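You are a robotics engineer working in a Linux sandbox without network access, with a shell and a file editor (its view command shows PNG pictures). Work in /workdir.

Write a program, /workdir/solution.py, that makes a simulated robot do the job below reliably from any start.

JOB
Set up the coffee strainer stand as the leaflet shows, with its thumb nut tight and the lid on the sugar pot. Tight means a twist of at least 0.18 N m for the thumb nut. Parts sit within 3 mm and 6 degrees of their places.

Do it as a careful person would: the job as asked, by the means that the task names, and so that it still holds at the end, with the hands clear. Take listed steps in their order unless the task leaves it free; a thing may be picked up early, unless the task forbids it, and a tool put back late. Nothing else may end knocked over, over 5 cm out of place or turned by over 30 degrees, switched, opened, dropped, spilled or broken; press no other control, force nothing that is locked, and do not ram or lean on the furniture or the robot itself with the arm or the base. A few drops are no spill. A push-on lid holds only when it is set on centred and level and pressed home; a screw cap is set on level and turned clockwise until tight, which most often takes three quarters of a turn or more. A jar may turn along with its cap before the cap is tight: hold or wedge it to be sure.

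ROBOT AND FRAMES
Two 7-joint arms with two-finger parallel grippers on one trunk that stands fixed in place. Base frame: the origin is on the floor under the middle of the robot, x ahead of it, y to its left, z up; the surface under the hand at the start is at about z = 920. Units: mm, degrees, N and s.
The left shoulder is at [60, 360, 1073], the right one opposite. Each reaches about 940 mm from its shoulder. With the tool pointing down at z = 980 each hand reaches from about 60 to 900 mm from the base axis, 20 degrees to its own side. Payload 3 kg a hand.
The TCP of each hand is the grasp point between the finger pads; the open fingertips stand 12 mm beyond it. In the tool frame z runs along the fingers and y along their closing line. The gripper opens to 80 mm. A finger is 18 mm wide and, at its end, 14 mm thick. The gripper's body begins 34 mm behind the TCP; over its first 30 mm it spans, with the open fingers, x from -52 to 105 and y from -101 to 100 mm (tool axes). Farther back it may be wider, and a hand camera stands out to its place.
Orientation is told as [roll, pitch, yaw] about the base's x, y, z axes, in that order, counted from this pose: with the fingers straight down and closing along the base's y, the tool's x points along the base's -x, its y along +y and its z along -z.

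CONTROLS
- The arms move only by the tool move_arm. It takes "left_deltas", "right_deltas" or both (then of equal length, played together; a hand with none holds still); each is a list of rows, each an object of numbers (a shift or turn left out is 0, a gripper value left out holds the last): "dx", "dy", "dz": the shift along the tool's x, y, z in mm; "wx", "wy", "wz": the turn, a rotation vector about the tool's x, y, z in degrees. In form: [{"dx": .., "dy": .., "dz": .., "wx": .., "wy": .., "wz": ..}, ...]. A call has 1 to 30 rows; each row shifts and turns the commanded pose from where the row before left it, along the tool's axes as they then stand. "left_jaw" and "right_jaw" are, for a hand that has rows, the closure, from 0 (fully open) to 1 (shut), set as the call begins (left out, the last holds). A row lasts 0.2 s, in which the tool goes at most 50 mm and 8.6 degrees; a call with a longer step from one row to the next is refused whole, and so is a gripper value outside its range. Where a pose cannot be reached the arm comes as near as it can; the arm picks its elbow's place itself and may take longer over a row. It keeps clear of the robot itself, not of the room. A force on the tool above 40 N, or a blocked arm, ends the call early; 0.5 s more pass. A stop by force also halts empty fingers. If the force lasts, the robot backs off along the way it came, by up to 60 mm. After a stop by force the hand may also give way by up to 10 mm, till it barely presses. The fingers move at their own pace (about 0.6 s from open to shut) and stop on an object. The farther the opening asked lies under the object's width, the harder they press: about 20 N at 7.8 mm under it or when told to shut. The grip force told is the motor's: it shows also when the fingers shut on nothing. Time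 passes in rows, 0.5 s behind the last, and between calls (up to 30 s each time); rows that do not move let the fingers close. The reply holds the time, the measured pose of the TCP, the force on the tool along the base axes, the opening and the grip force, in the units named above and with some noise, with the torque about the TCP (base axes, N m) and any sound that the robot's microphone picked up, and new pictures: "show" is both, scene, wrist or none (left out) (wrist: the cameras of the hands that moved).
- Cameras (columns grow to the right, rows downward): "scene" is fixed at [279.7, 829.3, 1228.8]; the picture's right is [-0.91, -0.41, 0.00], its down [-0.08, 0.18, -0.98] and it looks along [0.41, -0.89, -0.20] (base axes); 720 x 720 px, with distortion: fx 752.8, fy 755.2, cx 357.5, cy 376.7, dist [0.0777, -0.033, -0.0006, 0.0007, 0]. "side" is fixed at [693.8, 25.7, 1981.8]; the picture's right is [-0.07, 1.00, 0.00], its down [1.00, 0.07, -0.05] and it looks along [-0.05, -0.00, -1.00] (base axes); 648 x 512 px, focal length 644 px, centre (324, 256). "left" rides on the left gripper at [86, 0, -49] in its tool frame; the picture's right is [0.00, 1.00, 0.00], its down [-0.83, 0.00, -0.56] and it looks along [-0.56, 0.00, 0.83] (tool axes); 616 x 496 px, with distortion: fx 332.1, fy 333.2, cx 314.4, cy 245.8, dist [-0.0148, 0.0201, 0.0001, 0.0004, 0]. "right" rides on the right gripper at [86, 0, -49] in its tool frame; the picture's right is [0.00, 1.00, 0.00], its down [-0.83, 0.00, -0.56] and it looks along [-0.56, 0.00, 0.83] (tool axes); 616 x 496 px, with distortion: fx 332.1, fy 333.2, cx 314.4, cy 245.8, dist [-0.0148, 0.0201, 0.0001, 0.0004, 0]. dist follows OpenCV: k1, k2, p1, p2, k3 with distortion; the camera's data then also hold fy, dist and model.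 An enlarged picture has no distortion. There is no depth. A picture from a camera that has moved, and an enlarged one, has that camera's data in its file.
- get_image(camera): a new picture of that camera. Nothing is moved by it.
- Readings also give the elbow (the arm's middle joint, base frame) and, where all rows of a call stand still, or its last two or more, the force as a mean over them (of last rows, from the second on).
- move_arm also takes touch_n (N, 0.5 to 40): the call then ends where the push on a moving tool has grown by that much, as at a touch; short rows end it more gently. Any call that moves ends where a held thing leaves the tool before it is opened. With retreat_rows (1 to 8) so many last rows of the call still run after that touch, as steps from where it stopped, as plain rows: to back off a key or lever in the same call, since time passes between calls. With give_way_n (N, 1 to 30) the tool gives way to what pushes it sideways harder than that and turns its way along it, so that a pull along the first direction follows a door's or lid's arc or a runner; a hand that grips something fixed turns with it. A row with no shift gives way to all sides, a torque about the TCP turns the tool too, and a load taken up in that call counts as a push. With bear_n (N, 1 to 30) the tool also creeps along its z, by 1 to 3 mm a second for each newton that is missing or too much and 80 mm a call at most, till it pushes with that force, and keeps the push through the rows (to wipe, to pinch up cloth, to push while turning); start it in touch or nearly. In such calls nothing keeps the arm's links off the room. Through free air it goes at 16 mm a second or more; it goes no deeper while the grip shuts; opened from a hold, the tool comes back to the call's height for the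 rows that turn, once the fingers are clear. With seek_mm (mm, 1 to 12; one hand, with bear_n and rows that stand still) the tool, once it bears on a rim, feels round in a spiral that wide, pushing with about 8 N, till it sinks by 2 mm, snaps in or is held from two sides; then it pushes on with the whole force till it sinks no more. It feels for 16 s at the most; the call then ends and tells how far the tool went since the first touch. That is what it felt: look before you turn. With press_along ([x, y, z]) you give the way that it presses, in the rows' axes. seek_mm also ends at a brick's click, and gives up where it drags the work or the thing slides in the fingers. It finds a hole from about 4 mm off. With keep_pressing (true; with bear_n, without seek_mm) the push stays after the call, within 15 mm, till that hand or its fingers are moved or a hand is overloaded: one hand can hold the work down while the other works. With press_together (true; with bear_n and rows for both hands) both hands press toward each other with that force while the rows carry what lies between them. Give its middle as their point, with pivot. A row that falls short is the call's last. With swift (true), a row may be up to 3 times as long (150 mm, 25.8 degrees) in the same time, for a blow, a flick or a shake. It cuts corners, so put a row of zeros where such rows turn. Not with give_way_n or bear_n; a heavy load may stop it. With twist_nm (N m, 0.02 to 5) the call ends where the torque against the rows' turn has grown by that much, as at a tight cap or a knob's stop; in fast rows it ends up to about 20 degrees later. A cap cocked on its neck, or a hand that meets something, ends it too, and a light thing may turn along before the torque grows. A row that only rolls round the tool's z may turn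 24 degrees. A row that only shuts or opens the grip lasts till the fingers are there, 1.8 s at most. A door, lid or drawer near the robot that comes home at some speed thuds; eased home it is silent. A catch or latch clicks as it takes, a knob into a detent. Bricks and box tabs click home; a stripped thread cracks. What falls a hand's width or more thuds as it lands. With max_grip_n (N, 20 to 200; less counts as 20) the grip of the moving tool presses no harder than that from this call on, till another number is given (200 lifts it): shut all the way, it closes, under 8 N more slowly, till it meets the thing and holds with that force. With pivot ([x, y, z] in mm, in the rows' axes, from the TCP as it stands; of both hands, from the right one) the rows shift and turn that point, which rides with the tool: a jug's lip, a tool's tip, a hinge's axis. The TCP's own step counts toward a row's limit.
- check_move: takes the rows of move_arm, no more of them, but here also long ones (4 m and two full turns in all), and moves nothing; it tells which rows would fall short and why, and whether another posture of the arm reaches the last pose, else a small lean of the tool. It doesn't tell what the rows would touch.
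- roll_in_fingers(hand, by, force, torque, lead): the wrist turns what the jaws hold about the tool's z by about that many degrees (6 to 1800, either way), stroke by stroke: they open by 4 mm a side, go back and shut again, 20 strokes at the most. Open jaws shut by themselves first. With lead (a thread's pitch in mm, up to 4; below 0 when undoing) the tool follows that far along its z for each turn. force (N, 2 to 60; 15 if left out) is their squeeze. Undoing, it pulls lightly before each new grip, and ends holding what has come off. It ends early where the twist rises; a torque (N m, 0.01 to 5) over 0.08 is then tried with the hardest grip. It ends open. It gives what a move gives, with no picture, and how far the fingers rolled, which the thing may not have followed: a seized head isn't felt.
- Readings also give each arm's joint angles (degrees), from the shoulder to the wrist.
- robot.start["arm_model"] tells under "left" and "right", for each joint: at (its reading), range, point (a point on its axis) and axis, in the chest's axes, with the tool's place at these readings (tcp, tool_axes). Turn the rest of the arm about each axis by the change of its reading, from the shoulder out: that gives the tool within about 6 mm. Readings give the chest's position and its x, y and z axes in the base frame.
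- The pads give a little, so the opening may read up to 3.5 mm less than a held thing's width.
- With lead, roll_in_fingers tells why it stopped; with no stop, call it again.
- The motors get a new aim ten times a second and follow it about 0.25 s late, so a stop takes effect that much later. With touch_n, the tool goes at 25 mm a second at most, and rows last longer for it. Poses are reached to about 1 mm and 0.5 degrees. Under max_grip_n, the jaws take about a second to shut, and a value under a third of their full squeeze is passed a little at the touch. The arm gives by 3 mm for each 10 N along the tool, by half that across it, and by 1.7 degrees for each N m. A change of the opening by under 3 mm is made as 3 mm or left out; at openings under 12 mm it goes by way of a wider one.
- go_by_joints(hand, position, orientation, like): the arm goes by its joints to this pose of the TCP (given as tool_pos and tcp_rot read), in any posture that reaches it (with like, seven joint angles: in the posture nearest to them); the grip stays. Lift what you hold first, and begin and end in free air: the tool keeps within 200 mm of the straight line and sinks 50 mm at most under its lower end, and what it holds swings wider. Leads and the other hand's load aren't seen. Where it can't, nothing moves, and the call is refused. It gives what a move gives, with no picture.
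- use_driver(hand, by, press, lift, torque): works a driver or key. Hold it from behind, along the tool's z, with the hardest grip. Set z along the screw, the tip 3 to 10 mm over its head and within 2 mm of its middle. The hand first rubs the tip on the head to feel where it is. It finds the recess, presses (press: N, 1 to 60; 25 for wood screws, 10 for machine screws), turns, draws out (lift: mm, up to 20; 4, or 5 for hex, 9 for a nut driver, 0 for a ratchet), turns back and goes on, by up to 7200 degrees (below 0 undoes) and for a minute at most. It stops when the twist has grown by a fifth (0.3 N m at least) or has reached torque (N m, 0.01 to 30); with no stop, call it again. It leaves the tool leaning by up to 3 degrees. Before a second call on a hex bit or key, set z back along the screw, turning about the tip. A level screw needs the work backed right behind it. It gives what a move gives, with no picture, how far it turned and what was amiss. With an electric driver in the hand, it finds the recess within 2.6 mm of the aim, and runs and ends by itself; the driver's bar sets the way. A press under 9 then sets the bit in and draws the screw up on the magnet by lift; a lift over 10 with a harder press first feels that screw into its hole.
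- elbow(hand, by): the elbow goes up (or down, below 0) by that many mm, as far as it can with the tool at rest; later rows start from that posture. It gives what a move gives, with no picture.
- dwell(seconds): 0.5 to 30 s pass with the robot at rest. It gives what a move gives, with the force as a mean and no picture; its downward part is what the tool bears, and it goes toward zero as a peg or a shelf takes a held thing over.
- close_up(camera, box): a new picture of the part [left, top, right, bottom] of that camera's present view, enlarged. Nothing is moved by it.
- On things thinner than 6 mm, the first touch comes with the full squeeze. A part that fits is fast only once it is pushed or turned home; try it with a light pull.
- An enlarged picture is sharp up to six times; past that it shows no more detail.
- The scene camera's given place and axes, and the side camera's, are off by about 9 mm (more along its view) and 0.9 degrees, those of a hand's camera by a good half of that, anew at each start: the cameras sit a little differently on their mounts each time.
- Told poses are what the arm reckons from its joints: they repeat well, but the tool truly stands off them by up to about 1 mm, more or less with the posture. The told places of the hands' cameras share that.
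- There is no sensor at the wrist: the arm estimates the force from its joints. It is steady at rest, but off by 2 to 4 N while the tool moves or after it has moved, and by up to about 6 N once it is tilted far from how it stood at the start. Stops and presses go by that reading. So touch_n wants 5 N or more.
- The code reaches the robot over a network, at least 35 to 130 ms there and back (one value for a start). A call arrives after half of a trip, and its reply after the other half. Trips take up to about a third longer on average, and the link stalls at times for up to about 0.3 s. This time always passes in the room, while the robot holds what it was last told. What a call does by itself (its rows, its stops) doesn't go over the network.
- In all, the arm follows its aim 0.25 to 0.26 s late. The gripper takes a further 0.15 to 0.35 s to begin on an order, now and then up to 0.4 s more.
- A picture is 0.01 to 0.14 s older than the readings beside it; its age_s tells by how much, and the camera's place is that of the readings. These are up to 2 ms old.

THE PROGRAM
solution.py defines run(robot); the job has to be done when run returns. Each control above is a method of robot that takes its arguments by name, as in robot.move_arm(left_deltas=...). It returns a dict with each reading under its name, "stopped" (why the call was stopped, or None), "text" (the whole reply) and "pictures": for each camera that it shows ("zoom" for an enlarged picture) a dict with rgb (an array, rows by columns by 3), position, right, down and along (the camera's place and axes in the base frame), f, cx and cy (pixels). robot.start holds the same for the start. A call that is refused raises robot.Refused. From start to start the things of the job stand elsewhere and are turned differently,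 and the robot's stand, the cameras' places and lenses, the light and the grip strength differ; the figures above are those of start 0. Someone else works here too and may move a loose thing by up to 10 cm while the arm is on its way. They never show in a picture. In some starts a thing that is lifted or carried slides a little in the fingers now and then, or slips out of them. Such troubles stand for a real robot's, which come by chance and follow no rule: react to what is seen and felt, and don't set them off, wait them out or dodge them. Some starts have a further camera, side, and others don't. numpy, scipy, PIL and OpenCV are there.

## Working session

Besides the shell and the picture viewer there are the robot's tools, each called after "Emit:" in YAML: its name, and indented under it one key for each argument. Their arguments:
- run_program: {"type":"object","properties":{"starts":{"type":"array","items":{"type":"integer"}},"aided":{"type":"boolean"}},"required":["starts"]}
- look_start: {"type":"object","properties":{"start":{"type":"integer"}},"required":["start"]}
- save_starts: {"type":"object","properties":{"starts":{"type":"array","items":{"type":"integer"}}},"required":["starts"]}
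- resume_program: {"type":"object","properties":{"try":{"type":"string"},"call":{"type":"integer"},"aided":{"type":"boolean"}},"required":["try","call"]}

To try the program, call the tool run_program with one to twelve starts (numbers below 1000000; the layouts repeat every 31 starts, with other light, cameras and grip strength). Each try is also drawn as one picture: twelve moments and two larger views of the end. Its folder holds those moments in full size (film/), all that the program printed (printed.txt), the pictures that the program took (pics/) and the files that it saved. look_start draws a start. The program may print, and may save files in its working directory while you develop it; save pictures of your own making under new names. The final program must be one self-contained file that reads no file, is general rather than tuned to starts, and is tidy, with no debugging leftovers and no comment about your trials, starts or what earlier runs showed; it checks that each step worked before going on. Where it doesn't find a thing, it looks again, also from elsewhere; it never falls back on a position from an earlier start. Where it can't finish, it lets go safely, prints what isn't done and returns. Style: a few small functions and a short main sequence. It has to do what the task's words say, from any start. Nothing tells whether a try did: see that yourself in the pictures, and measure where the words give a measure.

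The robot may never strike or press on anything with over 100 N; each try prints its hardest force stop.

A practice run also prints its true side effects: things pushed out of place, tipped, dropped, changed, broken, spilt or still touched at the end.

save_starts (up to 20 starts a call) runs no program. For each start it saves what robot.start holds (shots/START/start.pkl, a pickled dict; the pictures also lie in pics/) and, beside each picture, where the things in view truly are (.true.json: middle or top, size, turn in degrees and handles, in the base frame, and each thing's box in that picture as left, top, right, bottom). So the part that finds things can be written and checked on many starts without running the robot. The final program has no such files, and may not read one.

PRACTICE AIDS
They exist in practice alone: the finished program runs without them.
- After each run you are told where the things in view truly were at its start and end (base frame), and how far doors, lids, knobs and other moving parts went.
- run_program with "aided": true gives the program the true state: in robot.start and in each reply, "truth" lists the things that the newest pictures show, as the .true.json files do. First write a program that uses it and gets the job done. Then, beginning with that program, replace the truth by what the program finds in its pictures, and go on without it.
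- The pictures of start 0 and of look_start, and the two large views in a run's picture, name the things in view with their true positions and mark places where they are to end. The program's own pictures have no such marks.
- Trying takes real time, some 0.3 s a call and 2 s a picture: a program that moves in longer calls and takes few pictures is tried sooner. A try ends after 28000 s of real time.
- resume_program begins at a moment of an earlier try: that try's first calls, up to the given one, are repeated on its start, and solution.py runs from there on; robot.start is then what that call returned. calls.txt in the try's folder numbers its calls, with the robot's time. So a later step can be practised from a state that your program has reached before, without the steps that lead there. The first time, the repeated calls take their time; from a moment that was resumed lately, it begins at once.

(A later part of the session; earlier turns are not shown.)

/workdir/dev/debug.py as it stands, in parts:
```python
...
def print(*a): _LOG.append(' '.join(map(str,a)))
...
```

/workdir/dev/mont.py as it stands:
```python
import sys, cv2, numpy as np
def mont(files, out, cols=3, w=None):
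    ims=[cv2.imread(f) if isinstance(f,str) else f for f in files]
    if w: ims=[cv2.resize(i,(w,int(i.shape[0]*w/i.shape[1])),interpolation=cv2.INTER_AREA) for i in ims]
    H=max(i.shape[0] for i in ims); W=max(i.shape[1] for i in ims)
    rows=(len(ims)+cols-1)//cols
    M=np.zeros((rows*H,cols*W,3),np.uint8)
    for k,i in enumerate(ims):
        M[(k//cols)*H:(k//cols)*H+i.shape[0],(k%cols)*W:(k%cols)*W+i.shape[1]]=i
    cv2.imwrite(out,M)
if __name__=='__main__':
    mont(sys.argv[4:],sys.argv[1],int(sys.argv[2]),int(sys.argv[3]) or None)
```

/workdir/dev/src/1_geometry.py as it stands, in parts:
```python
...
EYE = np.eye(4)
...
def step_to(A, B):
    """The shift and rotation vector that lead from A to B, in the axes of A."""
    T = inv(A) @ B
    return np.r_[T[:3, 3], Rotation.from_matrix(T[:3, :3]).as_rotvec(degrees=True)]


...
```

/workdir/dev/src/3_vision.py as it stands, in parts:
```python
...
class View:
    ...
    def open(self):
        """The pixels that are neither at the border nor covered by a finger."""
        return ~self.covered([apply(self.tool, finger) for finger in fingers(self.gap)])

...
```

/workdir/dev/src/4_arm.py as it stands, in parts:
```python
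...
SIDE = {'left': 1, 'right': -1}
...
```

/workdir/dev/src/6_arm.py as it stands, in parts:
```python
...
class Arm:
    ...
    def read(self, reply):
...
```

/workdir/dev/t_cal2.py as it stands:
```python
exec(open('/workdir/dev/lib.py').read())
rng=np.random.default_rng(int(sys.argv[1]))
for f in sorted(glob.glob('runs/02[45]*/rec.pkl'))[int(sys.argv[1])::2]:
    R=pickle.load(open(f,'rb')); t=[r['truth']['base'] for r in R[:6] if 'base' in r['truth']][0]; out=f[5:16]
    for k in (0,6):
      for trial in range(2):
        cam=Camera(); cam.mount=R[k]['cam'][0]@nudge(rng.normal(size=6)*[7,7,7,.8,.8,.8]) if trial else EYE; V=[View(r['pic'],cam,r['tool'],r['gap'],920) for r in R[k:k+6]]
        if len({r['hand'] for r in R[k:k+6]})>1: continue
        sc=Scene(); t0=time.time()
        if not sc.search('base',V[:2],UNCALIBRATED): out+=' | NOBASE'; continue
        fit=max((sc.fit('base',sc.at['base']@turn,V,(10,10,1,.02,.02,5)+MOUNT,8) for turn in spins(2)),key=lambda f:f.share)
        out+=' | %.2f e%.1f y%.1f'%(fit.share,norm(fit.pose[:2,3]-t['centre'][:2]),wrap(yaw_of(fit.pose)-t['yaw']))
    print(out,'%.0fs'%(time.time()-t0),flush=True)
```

```bash
cd /workdir; python3 - <<'E'
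exec(open('/workdir/dev/lib.py').read())
M=[]
for f in sorted(glob.glob('runs/024*/rec.pkl')+glob.glob('runs/025_start47/rec.pkl')):
    R=pickle.load(open(f,'rb'))
    for h in SIDE: M+=[step_to(EYE,r['cam'][0]) for r in R if r['hand']==h][:1]
M=np.array(M); print(M.std(0),np.sort(norm(M[:,:3],axis=1)))
E
sed -i "s/if not sc.search('base',V\[:2\],UNCALIBRATED)/if not any(sc.search('base',[v],UNCALIBRATED) for v in V[1::-1])/; s/+MOUNT,8)/+MOUNT,20)/; s/for trial in range(2)/for trial in (1,)/" dev/t_cal2.py
(OMP_NUM_THREADS=1 python3 dev/t_cal2.py 0 > /tmp/a.txt 2>&1 &  OMP_NUM_THREADS=1 python3 dev/t_cal2.py 1 > /tmp/b.txt 2>&1; wait); cat /tmp/a.txt /tmp/b.txt
```

```text
[3.03 2.49 9.08 0.22 0.25 0.3 ] [ 0.    3.14  3.63  5.35  6.11  6.83  8.28  8.39  8.45  8.71  9.4  10.56 12.49 12.62 15.3  16.83 17.93]
024_start36 | 0.97 e0.9 y0.0 | 0.97 e2.5 y0.1 5s
024_start38 | 0.88 e1.3 y-0.2 | 0.89 e1.3 y-0.0 4s
024_start40 | 0.83 e0.6 y0.2 | 0.85 e0.9 y0.1 4s
024_start42 | 0.92 e0.6 y0.2 | 0.88 e0.9 y0.3 6s
025_start37 | 0.95 e1.0 y0.2 | 0.94 e1.1 y0.3 6s
025_start40 | 0.89 e0.6 y0.2 | 0.32 e9.6 y-0.9 5s
025_start47 | 0.94 e1.5 y0.1 | 0.92 e1.2 y0.2 5s
024_start37 | 0.94 e1.0 y0.3 | 0.94 e1.3 y0.2 6s
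024_start39 | 0.93 e1.7 y-0.3 | NOBASE 3s
024_start41 | 0.95 e0.3 y-0.1 | 0.27 e21.1 y-0.4 5s
024_start43 | 0.91 e1.3 y0.0 | 0.85 e1.1 y0.2 6s
025_start39 | 0.92 e1.9 y-0.2 | NOBASE 4s
025_start41 | 0.97 e0.6 y-0.1 | 0.96 e1.4 y-0.1 4s
025_start59 | 0.94 e0.3 y-0.1 | 0.92 e0.1 y-0.3 5s
```

```bash
cd /workdir; ls; ls dev dev/src; wc -l dev/src/*; cat dev/build.sh
```

```text
dev
pics
runs
shots
solution.py
start0
dev:
base.py
build.sh
cal0.pkl
cal1.pkl
cal16.pkl
col.py
debug.py
e1.py
e2.py
e3.py
e4.py
e5.py
lib.py
log.sh
m.png
meas1.py
meas2.py
meas3.py
mont.py
src
src_v1
sub.py
summ.py
t1.py
t_cal.py
t_cal2.py
t_eval.py
t_find.py
t_plan.py
t_refit.py
vis0.py
x_ins.py
x_servo.py
x_survey.py
x_tw.py

dev/src:
1_geometry.py
2_things.py
3_vision.py
4_arm.py
5_plan.py
6_arm.py
7_job.py
  191 dev/src/1_geometry.py
   41 dev/src/2_things.py
  299 dev/src/3_vision.py
   65 dev/src/4_arm.py
  155 dev/src/5_plan.py
  127 dev/src/6_arm.py
  381 dev/src/7_job.py
 1259 total
#!/bin/bash
cd /workdir; cat dev/src/[1-9]_*.py "$@" > solution.py; python3 -m py_compile solution.py && rm -rf __pycache__
```

```bash
cd /workdir; cat dev/src/1_geometry.py dev/src/2_things.py dev/src/3_vision.py
```

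```text
"""Sets up the coffee strainer stand, with the two hand cameras as its eyes.

Every part has a simple solid model. Parts are found by colour, measured by fitting the model's edges to the
pictures, and looked at again before each grasp, in the hand, and after letting go.
Units: mm, degrees, N. A pose is a 4 x 4 matrix, in the robot's base frame unless a comment says otherwise.
"""
from collections import Counter, namedtuple
from contextlib import suppress
from itertools import product

import cv2
import numpy as np
from numpy.linalg import inv, norm
from scipy import ndimage
from scipy.spatial import ConvexHull
from scipy.spatial.transform import Rotation


class Trouble(Exception):
    """A step did not go as planned."""


# ---------------------------------------------------------------- poses

EYE = np.eye(4)
DOWN = np.diag([-1., 1, -1, 1])  # the tool with its fingers straight down


def pose(point=(0, 0, 0), yaw=0, pitch=0, roll=0):
    T = np.eye(4)
    T[:3, :3], T[:3, 3] = Rotation.from_euler('xyz', [roll, pitch, yaw], degrees=True).as_matrix(), point
    return T


def lift(height):
    return pose((0, 0, height))


def nudge(step):
    """The pose for a shift and a rotation vector, or the poses for many."""
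    T = np.tile(EYE, (*step.shape[:-1], 1, 1))
    T[..., :3, :3], T[..., :3, 3] = Rotation.from_rotvec(step[..., 3:], degrees=True).as_matrix(), step[..., :3]
    return T


def spins(count):
    return np.array([pose(yaw=360 * k / count) for k in range(count)])


def step_to(A, B):
    """The shift and rotation vector that lead from A to B, in the axes of A."""
    T = inv(A) @ B
    return np.r_[T[:3, 3], Rotation.from_matrix(T[:3, :3]).as_rotvec(degrees=True)]


def apply(T, points):
    """Points as a pose carries them, or as each of many poses does."""
    return points @ np.swapaxes(T[..., :3, :3], -1, -2) + (T[:, None, :3, 3] if T.ndim > 2 else T[:3, 3])


def unit(v):
    return v / (norm(v, axis=-1, keepdims=True) + 1e-9)


def wrap(angle):
    return (angle + 180) % 360 - 180


# ---------------------------------------------------------------- solids

CORNERS = np.array([(1, 1), (-1, 1), (-1, -1), (1, -1)])


def spread(length, step):
    """Evenly spaced fractions of a length, at most a step apart."""
    count = int(np.ceil(length / step))
    return (np.arange(count) + .5) / max(count, 1)


class Loft:
    """A rectangle of half sizes `half`, grown by a radius, swept along z: a box, cylinder or cone.

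    `rims` tells which of its two ends have an edge that shows; `cut` makes it a hollow that is open at those ends.
    """

    def __init__(self, z, radius, half=(0, 0), at=EYE, cut=False, rims=(0, 1)):
        self.z, self.radius, self.half = np.array(z, float), np.ones(2) * radius, np.array(half, float)
        self.at, self.back, self.cut, self.rims = at, inv(at), cut, rims
        self.ends = self.z + [50 * (2 * end - 1) * (cut and end in rims) for end in (0, 1)]

    def distance(self, points):
        p = apply(self.back, points)
        q, z = np.abs(p[:, :2]) - self.half, p[:, 2]
        side = norm(np.maximum(q, 0), axis=1) + np.minimum(q.max(1), 0) - np.interp(z, self.z, self.radius)
        end = np.maximum(self.ends[0] - z, z - self.ends[1])
        return np.hypot(np.maximum(side, 0), np.maximum(end, 0)) + np.minimum(np.maximum(side, end), 0)

    def outline(self, level, step):
        """Points round the wall at a fraction of the height, and their outward normals."""
        core, quarters = [], []
        for k, (a, b) in enumerate(zip(CORNERS * self.half, np.roll(CORNERS, -1, 0) * self.half)):
            arc, side = spread(self.radius.max() * np.pi / 2, step), spread(norm(b - a), step)
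            core += [a] * len(arc) + [a + (b - a) * t for t in side]
            quarters += list(k + arc) + [k + 1] * len(side)
        return self.wall(np.array(core), np.array(quarters) * np.pi / 2, level)

    def wall(self, core, angles, level):
        normals = np.c_[np.cos(angles), np.sin(angles), 0 * angles]
        z, radius = (np.interp(level, (0, 1), ends) * np.ones((len(angles), 1)) for ends in (self.z, self.radius))
        return np.c_[core, z] + normals * radius, normals

    def skin(self, step):
        rings = [self.outline(level, step)[0] for level in np.r_[0, spread(np.ptp(self.z), step), 1]]
        sizes = spread(self.half.min() + self.radius.max(), step)
        caps = [ring * (size, size, 1) for ring in (rings[0], rings[-1]) for size in sizes]
        return apply(self.at, np.vstack(rings + caps))

    def edges(self, eye, step):
        """Points on the edges that may show from `eye`, their tangents, and a point beside each adjoining face."""
        found = []
        for end in self.rims:
            points, normals = self.outline(end, step)
            out, up = normals * (-1 if self.cut else 1), np.array([0, 0, 2 * end - 1])
            found.append((points, np.cross((0, 0, 1), normals), points + .7 * out - .3 * up, points + .7 * up - .3 * out))
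        levels = spread(np.ptp(self.z), step)
        for core, angle in [] if self.cut else self.flanks(apply(self.back, eye)):
            (foot, head), (out, _) = self.wall(np.array([core] * 2), np.array([angle] * 2), np.array([[0], [1]]))
            points = foot + (head - foot) * levels[:, None]
            found.append((points, np.tile(unit(head - foot), (len(levels), 1)), points + .7 * out, points + .7 * out))
        points, tangents, *beside = (np.vstack([f[k] for f in found] + [np.zeros((0, 3))]) for k in range(4))
        return apply(self.at, points), tangents @ self.at[:3, :3].T, *(apply(self.at, p) for p in beside)

    def flanks(self, eye):
        """Where the lengthwise edges run: where the line of sight grazes the wall, and at a box's near corner."""
        radius = self.radius[0] + (eye[2] - self.z[0]) * (self.radius[1] - self.radius[0]) / np.ptp(self.z)
        sights = [(core, eye[:2] - core) for core in np.unique(CORNERS * self.half, axis=0)]
        grazes = [(core, np.arctan2(v[1], v[0]) + side * np.arccos(radius / norm(v)))
                  for core, v in sights if abs(radius) < norm(v) for side in (1, -1)]
        if not self.half.any():
            return grazes
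        corners = [(c * self.half, np.arctan2(c[1], c[0])) for c in CORNERS
                   if radius <= 2 and np.all(c * eye[:2] > self.half + radius)]
        return corners + [(core, angle) for core, angle in grazes if np.all(core * (np.cos(angle), np.sin(angle)) >= 0)]


def carve(lofts, points):
    """The signed distance of points from the solid that the lofts make up, taken in their order."""
    distance = np.full(len(points), np.inf)
    for loft in lofts:
        distance = np.maximum(distance, -loft.distance(points)) if loft.cut else np.minimum(distance, loft.distance(points))
    return distance


class Thing:
    """A solid whose `painted` lofts have a known colour. It lies in the pose `rest`, and looks alike after each of `turns`."""

    def __init__(self, colour, painted, bare=(), rest=EYE, turns=spins(1)):
        self.colour, self.painted, self.lofts = np.array(colour), painted, [*painted, *bare]
        self.rest, self.turns, self.round = rest, np.array(turns), len(turns) > 4
        self.hulls = [loft.skin(10) for loft in self.lofts if not loft.cut]
        self.low, self.high = np.vstack(self.hulls).min(0) - 1, np.vstack(self.hulls).max(0) + 1
        self.step = max(2, norm(self.high - self.low) / 40)
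        self.skin = np.vstack([self.surface(loft) for loft in self.lofts if not loft.cut])
        self.patches = [self.surface(loft) for loft in painted if not loft.cut]

    def surface(self, loft):
        points = loft.skin(2 * self.step)
        return points[np.abs(carve(self.lofts, points)) < .3]

    def normals(self, points):
        return unit(np.stack([carve(self.lofts, points + d) - carve(self.lofts, points - d) for d in np.eye(3) / 2], axis=1))

    def lying(self, turn):
        """The pose in which it touches the table, centred on the origin, once it is turned so."""
        points = apply(turn, self.skin)
        return pose((*-points[:, :2].mean(0), -points[:, 2].min())) @ turn

    def distance(self, points, limit):
        """The signed distance of points from the solid, or `limit` if that is less."""
        near = np.all((points > self.low - limit) & (points < self.high + limit), axis=-1)
        distance = np.full(near.shape, float(limit))
        if near.any():
            distance[near] = np.minimum(limit, carve(self.lofts, points[near]))
        return distance

    def edges(self, eye):
        points, tangents, *beside = map(np.vstack, zip(*(loft.edges(eye, self.step) for loft in self.lofts)))
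        real = (np.abs(carve(self.lofts, points)) < .3) & np.all([carve(self.lofts, p) > .1 for p in beside], axis=0)
        return points[real], tangents[real]


# ---------------------------------------------------------------- the things of the job

# Ranges of log(R/G), log(G/B) and log(G), each taken relative to the table top.
STONE = (-.3, -.065), (-.12, .2), (-1.5, 1.2)
WOOD = (.15, .7), (.1, .7), (-1.5, 2)
YELLOW = (-.05, .45), (.6, 3), (-1.5, 2)
BLUE = (-3, -.25), (-3, -.22), (-3, 2)
RED = (.3, 3), (-.3, .15), (-1.5, 2)
WHITE = (-.25, .1), (-.2, .3), (.55, 4)

MUG_SPOT, POT_SPOT, POST_SPOT = pose((-40, -24, 0)), pose((60, -15, 0)), pose((-40, 47, 0))
RING_SPOT, HANDLE = pose((0, -71, 0)), pose((0, 0, 11), pitch=90)

THINGS = {
    'base': Thing(STONE, [Loft((0, 28), 14.4, (90.6, 55.6), rims=(1,)),
                          Loft((23, 28), 29.1, at=MUG_SPOT, cut=True, rims=(1,)),
                          Loft((23, 28), 26.1, at=POT_SPOT, cut=True, rims=(1,)),
                          Loft((7, 28), .25, (8, 8), at=POST_SPOT, cut=True, rims=(1,))]),
    'post': Thing(WOOD, [Loft((0, 21), 1, (7, 7)), Loft((21, 156), 1, (10, 10)), Loft((156, 169), 1, (6, 6))],
                  [Loft((169, 184), 3)], rest=pose((-92, 0, 11), pitch=90), turns=spins(4)),
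    'mug': Thing(BLUE, [Loft((0, 58), 28, rims=(1,)), Loft((20, 46), 3.2, at=pose((47.5, 0, 0)), rims=()),
                        Loft((27, 43), 3.2, at=pose((0, 0, 16), pitch=90), rims=()),
                        Loft((27, 43), 3.2, at=pose((0, 0, 50), pitch=90), rims=()),
                        Loft((4, 58), 25.8, cut=True, rims=(1,))]),
    'pot': Thing(YELLOW, [Loft((0, 45.6), 25, rims=(1,)), Loft((25, 45.6), 21.4, cut=True, rims=(1,))], turns=spins(24)),
    'lid': Thing(YELLOW, [Loft((0, 7), (18.75, 20.5), rims=()), Loft((7, 10), 25), Loft((10, 13), (25, 7), rims=()),
                          Loft((13, 27), 7, rims=(0,)), Loft((27, 29), (7, 5))], turns=spins(24)),
    'ring arm': Thing(WOOD, [Loft((0, 14), 40, at=RING_SPOT), Loft((0, 14), 1, (15, 33), at=pose((0, -17, 0))),
                             Loft((0, 14), 29, at=RING_SPOT, cut=True), Loft((0, 14), .3, (7, 7), cut=True)],
                      rest=pose((0, 47, 0)), turns=[EYE, pose((0, 0, 14), pitch=180)]),
    'nut': Thing(YELLOW, [Loft((0, 4), 9, rims=()), Loft((4, 15), 13.5), Loft((15, 16), (13.5, 12.5), rims=()),
                          Loft((0, 16), 3.3, cut=True, rims=(1,))], turns=spins(24)),
    'strainer': Thing(RED, [Loft((49, 101), 6, at=HANDLE, rims=()), Loft((101, 103), (6, 4), at=HANDLE, rims=(1,))],
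                      [Loft((0, 2), 34), Loft((-58, 0), (4, 26), rims=()), Loft((-8, 2), (21, 24.5), cut=True, rims=(1,))],
                      rest=lift(70)),
    'beaker': Thing(WHITE, [Loft((0, 70), 32)]),
    'leaflet': Thing(WHITE, [Loft((0, 24), 1, (209, 3), at=pose((0, 4, -1), roll=-35))],
                     [Loft((0, 322), 1, (209, 3), at=pose((0, 4, -1), roll=-35))]),
}


# ---------------------------------------------------------------- seeing

AREA = (300, 1100), (-480, 540)  # the part of the table that is searched, in x and y
FINGER = np.array([(x, y * np.interp(z, (-24, -4), (27.5, 14)), z) for x, y, z in
                   product(np.linspace(-9.5, 9.5, 5), np.linspace(0, 1, 5), np.linspace(-34, 12, 11))])


def fingers(gap):
    """Points of the two fingers in the tool's frame."""
    return [(FINGER + (0, gap / 2, 0)) * (1, side, 1) for side in (1, -1)]


class Camera:
    """What is learnt about a hand's camera: how it truly sits on its mount, and the table's colour in it."""

    def __init__(self):
        self.mount, self.tint = EYE, None


class View:
    """An undistorted picture from a hand's camera."""

    def __init__(self, picture, camera, tool, gap, table):
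        self.camera, self.tool, self.gap, self.told = camera, tool, gap, pose(picture['position'])
        self.told[:3, :3] = Rotation.from_matrix(np.c_[picture['right'], picture['down'], picture['along']]).as_matrix()
        self.lens = np.array([[picture['f'], 0, picture['cx']], [0, picture.get('fy', picture['f']), picture['cy']], [0, 0, 1]])
        size, distortion = picture['rgb'].shape[1::-1], np.array(picture.get('dist', np.zeros(5)))
        maps = cv2.initUndistortRectifyMap(self.lens, distortion, None, self.lens, size, cv2.CV_32FC1)
        rgb = cv2.remap(picture['rgb'], *maps, cv2.INTER_CUBIC, borderMode=cv2.BORDER_REPLICATE).astype(np.float32)
        self.lab = cv2.cvtColor(rgb / 255, cv2.COLOR_RGB2Lab) * np.float32([1, 1.5, 1.5])
        red, green, blue = np.log(cv2.GaussianBlur(rgb, (0, 0), 1) + 4).transpose(2, 0, 1)
        self.tone = np.dstack([red - green, green - blue, green])
        self.measure_table(table)

    @property
    def pose(self):
        return self.told @ self.camera.mount

    def pixels(self, points, shift=EYE):
        p = apply(inv(self.pose @ shift), points) @ self.lens.T
        return p[..., :2] / np.maximum(p[..., 2:], 1)

    def sample(self, image, points):
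        u, v = np.moveaxis(np.round(self.pixels(points)).astype(int), -1, 0)
        return image[v.clip(0, image.shape[0] - 1), u.clip(0, image.shape[1] - 1)]

    def covered(self, hulls):
        """The pixels at the border, and those near to the outlines of sets of points."""
        mask = np.zeros(self.tone.shape[:2], np.uint8)
        for points in hulls:
            points = points[apply(inv(self.pose), points)[:, 2] > 20]
            if len(points):
                cv2.fillConvexPoly(mask, cv2.convexHull(np.int32(self.pixels(points))), 1)
        return cv2.dilate(mask, np.ones((9, 9)), borderValue=1) > 0

    @property
    def open(self):
        """The pixels that are neither at the border nor covered by a finger."""
        return ~self.covered([apply(self.tool, finger) for finger in fingers(self.gap)])

    def measure_table(self, table):
        """Takes the table's brightness from this picture, and its colour from the camera's first one."""
        points = np.array(list(product(range(400, 850, 10), range(-300, 350, 10), [table])))
        tones = self.sample(self.tone, points)[self.sample(self.open, points)]
        tone = np.median(tones if len(tones) else self.tone[self.open], axis=0)
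        if self.camera.tint is None:
            self.camera.tint = tone[:2]
        self.tone -= np.r_[self.camera.tint, tone[2]]

    def coloured(self, thing):
        return (cv2.inRange(self.tone, *thing.colour.T) > 0) & self.open

    def snap(self, points, tangents, reach):
        """For each point of a model's edge: the nearest picture edge across it, its normal, and whether there is one."""
        pixels = self.pixels(points)
        along = unit(self.pixels(points + .1 * tangents) - pixels)
        across, offsets = along[:, ::-1] * (-1, 1), np.arange(-reach - 2, reach + 2.01, .5)
        lines = pixels[:, None] + across[:, None] * offsets[:, None]
        profile = np.mean([cv2.remap(self.lab, np.float32(lines + k * along[:, None]), None, cv2.INTER_LINEAR,
                                     borderMode=cv2.BORDER_REPLICATE) for k in (-1, 0, 1)], axis=0)
        slope = norm(ndimage.gaussian_filter1d(profile, 1.5, axis=1, order=1), axis=2) * 2
        before, peak, after, offsets = slope[:, :-2], slope[:, 1:-1], slope[:, 2:], offsets[1:-1]
        merit = peak * ((peak >= before) & (peak > after) & (abs(offsets) <= reach)) * np.exp(-(offsets / reach) ** 2)
        best = np.arange(len(points)), merit.argmax(1)
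        fine = .25 * (before - after)[best] / np.minimum((before - 2 * peak + after)[best], -1e-6)
        return pixels + across * (offsets[best[1]] + fine.clip(-.25, .25))[:, None], across, merit[best] > 1.2

    def plan(self, image, height, cell):
        """The image as it falls on the level plane at a height; rows run along y and columns along x."""
        plane = np.array([[cell, 0, AREA[0][0]], [0, cell, AREA[1][0]], [0, 0, height], [0, 0, 1]])
        size = tuple(int((high - low) / cell) for low, high in AREA)
        return cv2.warpPerspective(np.float32(image), self.lens @ inv(self.pose)[:3] @ plane, size,
                                   flags=cv2.INTER_LINEAR | cv2.WARP_INVERSE_MAP)


def colour_guesses(thing, views, floor):
    """Poses in which a thing lying on the floor level covers its colour best, each also the other way round."""
    paint = apply(thing.rest, np.vstack(thing.patches))
    rest = pose((*-paint[:, :2].mean(0), 0)) @ thing.rest
    radius = norm(paint[:, :2] - paint[:, :2].mean(0), axis=1).max()
    cell, heights = max(1.5, radius / 25), paint[:, 2].min() + np.ptp(paint[:, 2]) * np.array([.2, .5, .8])
    plans = [sum(view.plan(view.coloured(thing), floor + z, cell) for view in views) /
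             np.maximum(1, sum(view.plan(view.open, floor + z, cell) for view in views)) for z in heights]
    span = np.arange(-int(radius / cell) - 5, int(radius / cell) + 6) * cell
    grid = np.array(list(product(heights, span, span)))[:, ::-1]
    peaks = []
    for yaw in [0] if thing.round else range(0, 360, 5):
        distance = carve(thing.painted, apply(inv(pose(yaw=yaw) @ rest), grid)).reshape(3, len(span), len(span))
        body, halo = np.float32(distance < cell / 2), np.float32(abs(distance.min(0) - 3 * cell) < 1.5 * cell)
        score = sum(cv2.filter2D(plan, -1, layer) for plan, layer in zip(plans, body)) / body.sum()
        score -= cv2.filter2D(np.min(plans, axis=0), -1, halo) / halo.sum()
        tops = np.argwhere((score > max(.15, .4 * score.max())) & (score == cv2.dilate(score, np.ones((15, 15)))))
        peaks += [(score[row, col], AREA[0][0] + col * cell, AREA[1][0] + row * cell, yaw) for row, col in tops]
    kept = []
    for _, x, y, yaw in sorted(peaks, reverse=True):
        if len(kept) < 5 and all(np.hypot(x - a, y - b) > radius / 3 or abs(wrap(yaw - c)) > 30 for a, b, c in kept):
            kept.append((x, y, yaw))
    return [pose((x, y, floor), yaw + flip) @ rest for x, y, yaw in kept for flip in ([0] if thing.round else [0, 180])]


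def least_misfit(misfit, x, weights, blur, slack):
    """Robust least squares; `slack` tells how far each unknown is expected to be from zero."""
    for _ in range(4):
        error = misfit(x)
        slopes = np.stack([(misfit(x + change) - error) * 1e3 for change in np.eye(len(x)) / 1e3], axis=1)
        trust, prior = weights / (blur ** 2 + error ** 2), 1 / np.square(slack)
        x = x - np.linalg.solve(slopes.T * trust @ slopes + np.diag(prior), slopes.T @ (trust * error) + prior * x)
    return x


Fit = namedtuple('Fit', 'pose share mount')  # share: how much of the model's edges the pictures bear out; nan if none shows
ON_TABLE = 10, 10, .3, .02, .02, 10          # how far a pose may be off: shifts along and turns about x, y and z
UNCALIBRATED = 10, 10, 10, .5, .5, 10
STEADY = 1, 1, .5, .05, .05, .3
LOOSE = 2, 2, 1, 2, 2, 3
FALLEN = 6, 6, 6, 10, 10, 10
IN_HAND = .7, .2, .7, .3, 1.5, .3
MOUNT = 5, 5, 5, .5, .5, .5


class Scene:
    """Where the things are believed to be."""

    def __init__(self):
        self.table, self.at = 920., {}

    def distance(self, points, limit, without=()):
        """The distance of points from the nearest thing, or `limit` if that is less."""
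        distances = [THINGS[name].distance(apply(inv(T), points), limit) for name, T in self.at.items() if name not in without]
        return np.min(distances + [np.full(points.shape[:-1], limit)], axis=0)

    def shown(self, name, T, points, view):
        """Which of a thing's own points the view shows, were the thing in the pose T."""
        points = apply(T, points)
        shown = view.sample(view.open, points)
        sights = view.pose[:3, 3] - points[shown]
        depths = np.minimum(np.r_[1:16, 16:260:4], norm(sights, axis=1)[:, None])
        rays = points[shown, None] + unit(sights)[:, None] * depths[..., None]
        distance = np.minimum(self.distance(rays, 2, [name]) - 1, THINGS[name].distance(apply(inv(T), rays), 1))
        shown[shown] = distance.min(1) > -.15
        return shown

    def marks(self, name, T, views):
        """For each view that shows the thing: the view, and the points and tangents of the edges it shows."""
        marks = []
        for view in views:
            points, tangents = THINGS[name].edges(apply(inv(T), view.pose[:3, 3]))
            shown = self.shown(name, T, points, view)
            if shown.sum() > 10:
                marks.append((view, points[shown], tangents[shown]))
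        return marks

    def colour_share(self, name, T, view):
        """How much of the thing's painted patches has its colour in the view; None if that shows too little of them."""
        coloured, shares = cv2.dilate(np.uint8(view.coloured(THINGS[name])), np.ones((5, 5))), []
        for patch in THINGS[name].patches:
            patch = patch[::1 + len(patch) // 150]
            shown = self.shown(name, T, patch, view)
            if shown.mean() > .12:
                shares.append(view.sample(coloured, apply(T, patch[shown])).mean())
        return np.mean(shares) if shares else None

    def fit(self, name, T, views, slack, reach=4, axes=None):
        """Moves the pose T till the model's edges lie on the pictures' edges, which are sought up to `reach` away.

        `slack` holds for the frame `axes` (the base's axes at the thing, if none). Six more values free the camera's
        mount; the edges are then first sought in each view by itself.
        """
        marks, axes = self.marks(name, T, views), pose(T[:3, 3]) if axes is None else axes
        if not marks:
            return Fit(T, np.nan, EYE)
        x = np.zeros(len(slack))

        def poses(x):
            return axes @ nudge(x[:6]) @ inv(axes) @ T, nudge(x[6:]) if len(x) > 6 else EYE

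        def misfit(x):
            moved, mount = poses(x)
            return np.concatenate([((view.pixels(apply(moved, points), mount) - pixels) * across).sum(1)
                                   for (view, points, _), (pixels, across, _) in zip(marks, snaps)])

        scale = np.median([view.lens[0, 0] / norm(apply(T, points.mean(0)) - view.pose[:3, 3]) for view, points, _ in marks])
        seen = [self.sighting(name, T, view) if len(x) > 6 else T for view, _, _ in marks]
        for width in np.geomspace(max(2, reach * scale), 2, 5):
            snaps = [view.snap(apply(S, points), tangents @ S[:3, :3].T, width) for S, (view, points, tangents) in zip(seen, marks)]
            weights = np.concatenate([found * min(1, 12 / len(found)) for _, _, found in snaps])
            x = least_misfit(misfit, x, weights, max(width / 4, .2 * scale), slack)
            moved, mount = poses(x)
            seen = [view.pose @ inv(mount) @ inv(view.pose) @ moved for view, _, _ in marks]
        share = np.mean((weights > 0) & (abs(misfit(x)) < max(.8, .5 * scale)))
        return Fit(moved @ pose(yaw=-step_to(T, moved)[5] * THINGS[name].round), share, mount)

    def sighting(self, name, T, view):
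        """Where a thing seems to be in the view of a camera that may be well off its told place."""
        guesses = [pose((x, y, 0)) @ T for x, y in product((0, -18, 18), repeat=2)]
        return max((self.fit(name, guess, [view], UNCALIBRATED, 16) for guess in guesses), key=lambda fit: fit.share).pose

    def likeness(self, name, T, views, slack=ON_TABLE):
        """How well the edges and colours in the views agree with the thing lying about there, from 0 to 1."""
        scores = []
        for view in views:
            fit = self.fit(name, T, [view], slack, max(5, THINGS[name].step, 1.5 * slack[2]))
            colour = self.colour_share(name, fit.pose, view)
            if fit.share > 0 and colour is not None:
                scores.append(fit.share * colour)
        return np.mean(scores) if scores else 0

    def search(self, name, views, slack=ON_TABLE):
        """Looks all over the table for a thing, and notes where it is. Tells whether it was found."""
        thing = THINGS[name]
        guesses = [T for T in colour_guesses(thing, views, self.table)
                   if self.distance(apply(T, thing.skin), 1, [name]).min() > -6]
        scores = [self.likeness(name, T, views, slack) for T in guesses]
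        if max(scores, default=0) < .42:
            return False
        self.at[name] = self.fit(name, guesses[np.argmax(scores)], views, ON_TABLE, max(5, thing.step)).pose
        return True

    def evidence(self, name, view):
        """A picture that is 1 where only this thing accounts for its colour, 0 where it may be hidden, and else -1."""
        evidence = np.float32(2 * view.coloured(THINGS[name]) - 1) * view.open
        for other in set(self.at) - {name, 'base'}:
            alike = other == 'leaflet' or np.array_equal(THINGS[other].colour, THINGS[name].colour)
            evidence[view.covered([apply(self.at[other], hull) for hull in THINGS[other].hulls]) & (alike | (evidence < 0))] = 0
        return cv2.GaussianBlur(evidence, (0, 0), 1.5)

    def spots(self, name, views, cell=4):
        """The places, at any height, where the views agree on a thing's colour; the likeliest come first."""
        evidence = [self.evidence(name, view) for view in views]
        votes = np.array([sum(view.plan(image, self.table + z, cell) for view, image in zip(views, evidence))
                          for z in range(0, 220, cell)])
        blobs, count = ndimage.label(votes > max(1.2, .6 * votes.max()))
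        order = 1 + np.argsort(-ndimage.sum(votes ** 3, blobs, range(1, count + 1)))[:3]
        return [np.array(ndimage.center_of_mass(votes * (blobs == blob)))[::-1] * cell + (AREA[0][0], AREA[1][0], self.table)
                for blob in order]

    def tumble(self, name, spot, views):
        """Poses of a thing near a spot, turned any way, that cover its colour well: the best of a random search."""
        thing, random = THINGS[name], np.random.default_rng(0)
        paint, skin = random.permutation(np.vstack(thing.patches))[:100], random.permutation(thing.skin)[:100]
        normals, middle, evidence = thing.normals(paint), paint.mean(0), [self.evidence(name, view) for view in views]

        def merit(poses):
            points, total = apply(poses, paint - middle), 0
            for view, image in zip(views, evidence):
                facing = (unit(view.pose[:3, 3] - spot) @ poses[:, :3, :3] @ normals.T).clip(1e-3)
                total += np.average(view.sample(image, points), axis=1, weights=facing) / len(views)
            return total - (self.table - apply(poses, skin - middle)[..., 2].min(1)).clip(0) / 30

        poses = pose(spot) @ nudge(np.c_[np.zeros((3000, 3)), Rotation.random(3000, 0).as_rotvec(degrees=True)])
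        merits = merit(poses)
        for size in np.geomspace(1, .08, 70):
            trials = poses @ nudge(random.normal(size=(len(poses), 6)) * size * np.repeat((2.5 * thing.step, 14), 3))
            better = merit(trials)
            poses, merits = np.where((better > merits)[:, None, None], trials, poses), np.maximum(better, merits)
            best = np.argsort(-merits)[:max(400, int(.94 * len(poses)))]
            poses, merits = poses[best], merits[best]
        kept = []
        for T in poses @ pose(-middle):
            if len(kept) < 30 and all(thing.distance(apply(inv(K) @ T, skin), 20).max() > thing.step for K in kept):
                kept.append(T)
        return kept

    def settle(self, name, guesses, views):
        """Notes the pose, near one of the guesses, in which a thing agrees best with the views. Tells whether one does."""
        best = .4, None
        for T in guesses:
            fit = self.fit(name, T, views, FALLEN, 1.5 * THINGS[name].step)
            colours = [share for share in (self.colour_share(name, fit.pose, view) for view in views) if share is not None]
            points = apply(fit.pose, THINGS[name].skin)
            afloat = min(points[:, 2].min() - self.table, self.distance(points, 20, [name]).min())
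            score = fit.share * np.mean(colours or 0) - max(0, abs(afloat) - 1.5) / 15
            if score > best[0]:
                best = score, fit.pose
        if best[1] is not None:
            self.at[name] = self.fit(name, best[1], views, FALLEN, 3).pose
        return best[1] is not None
```

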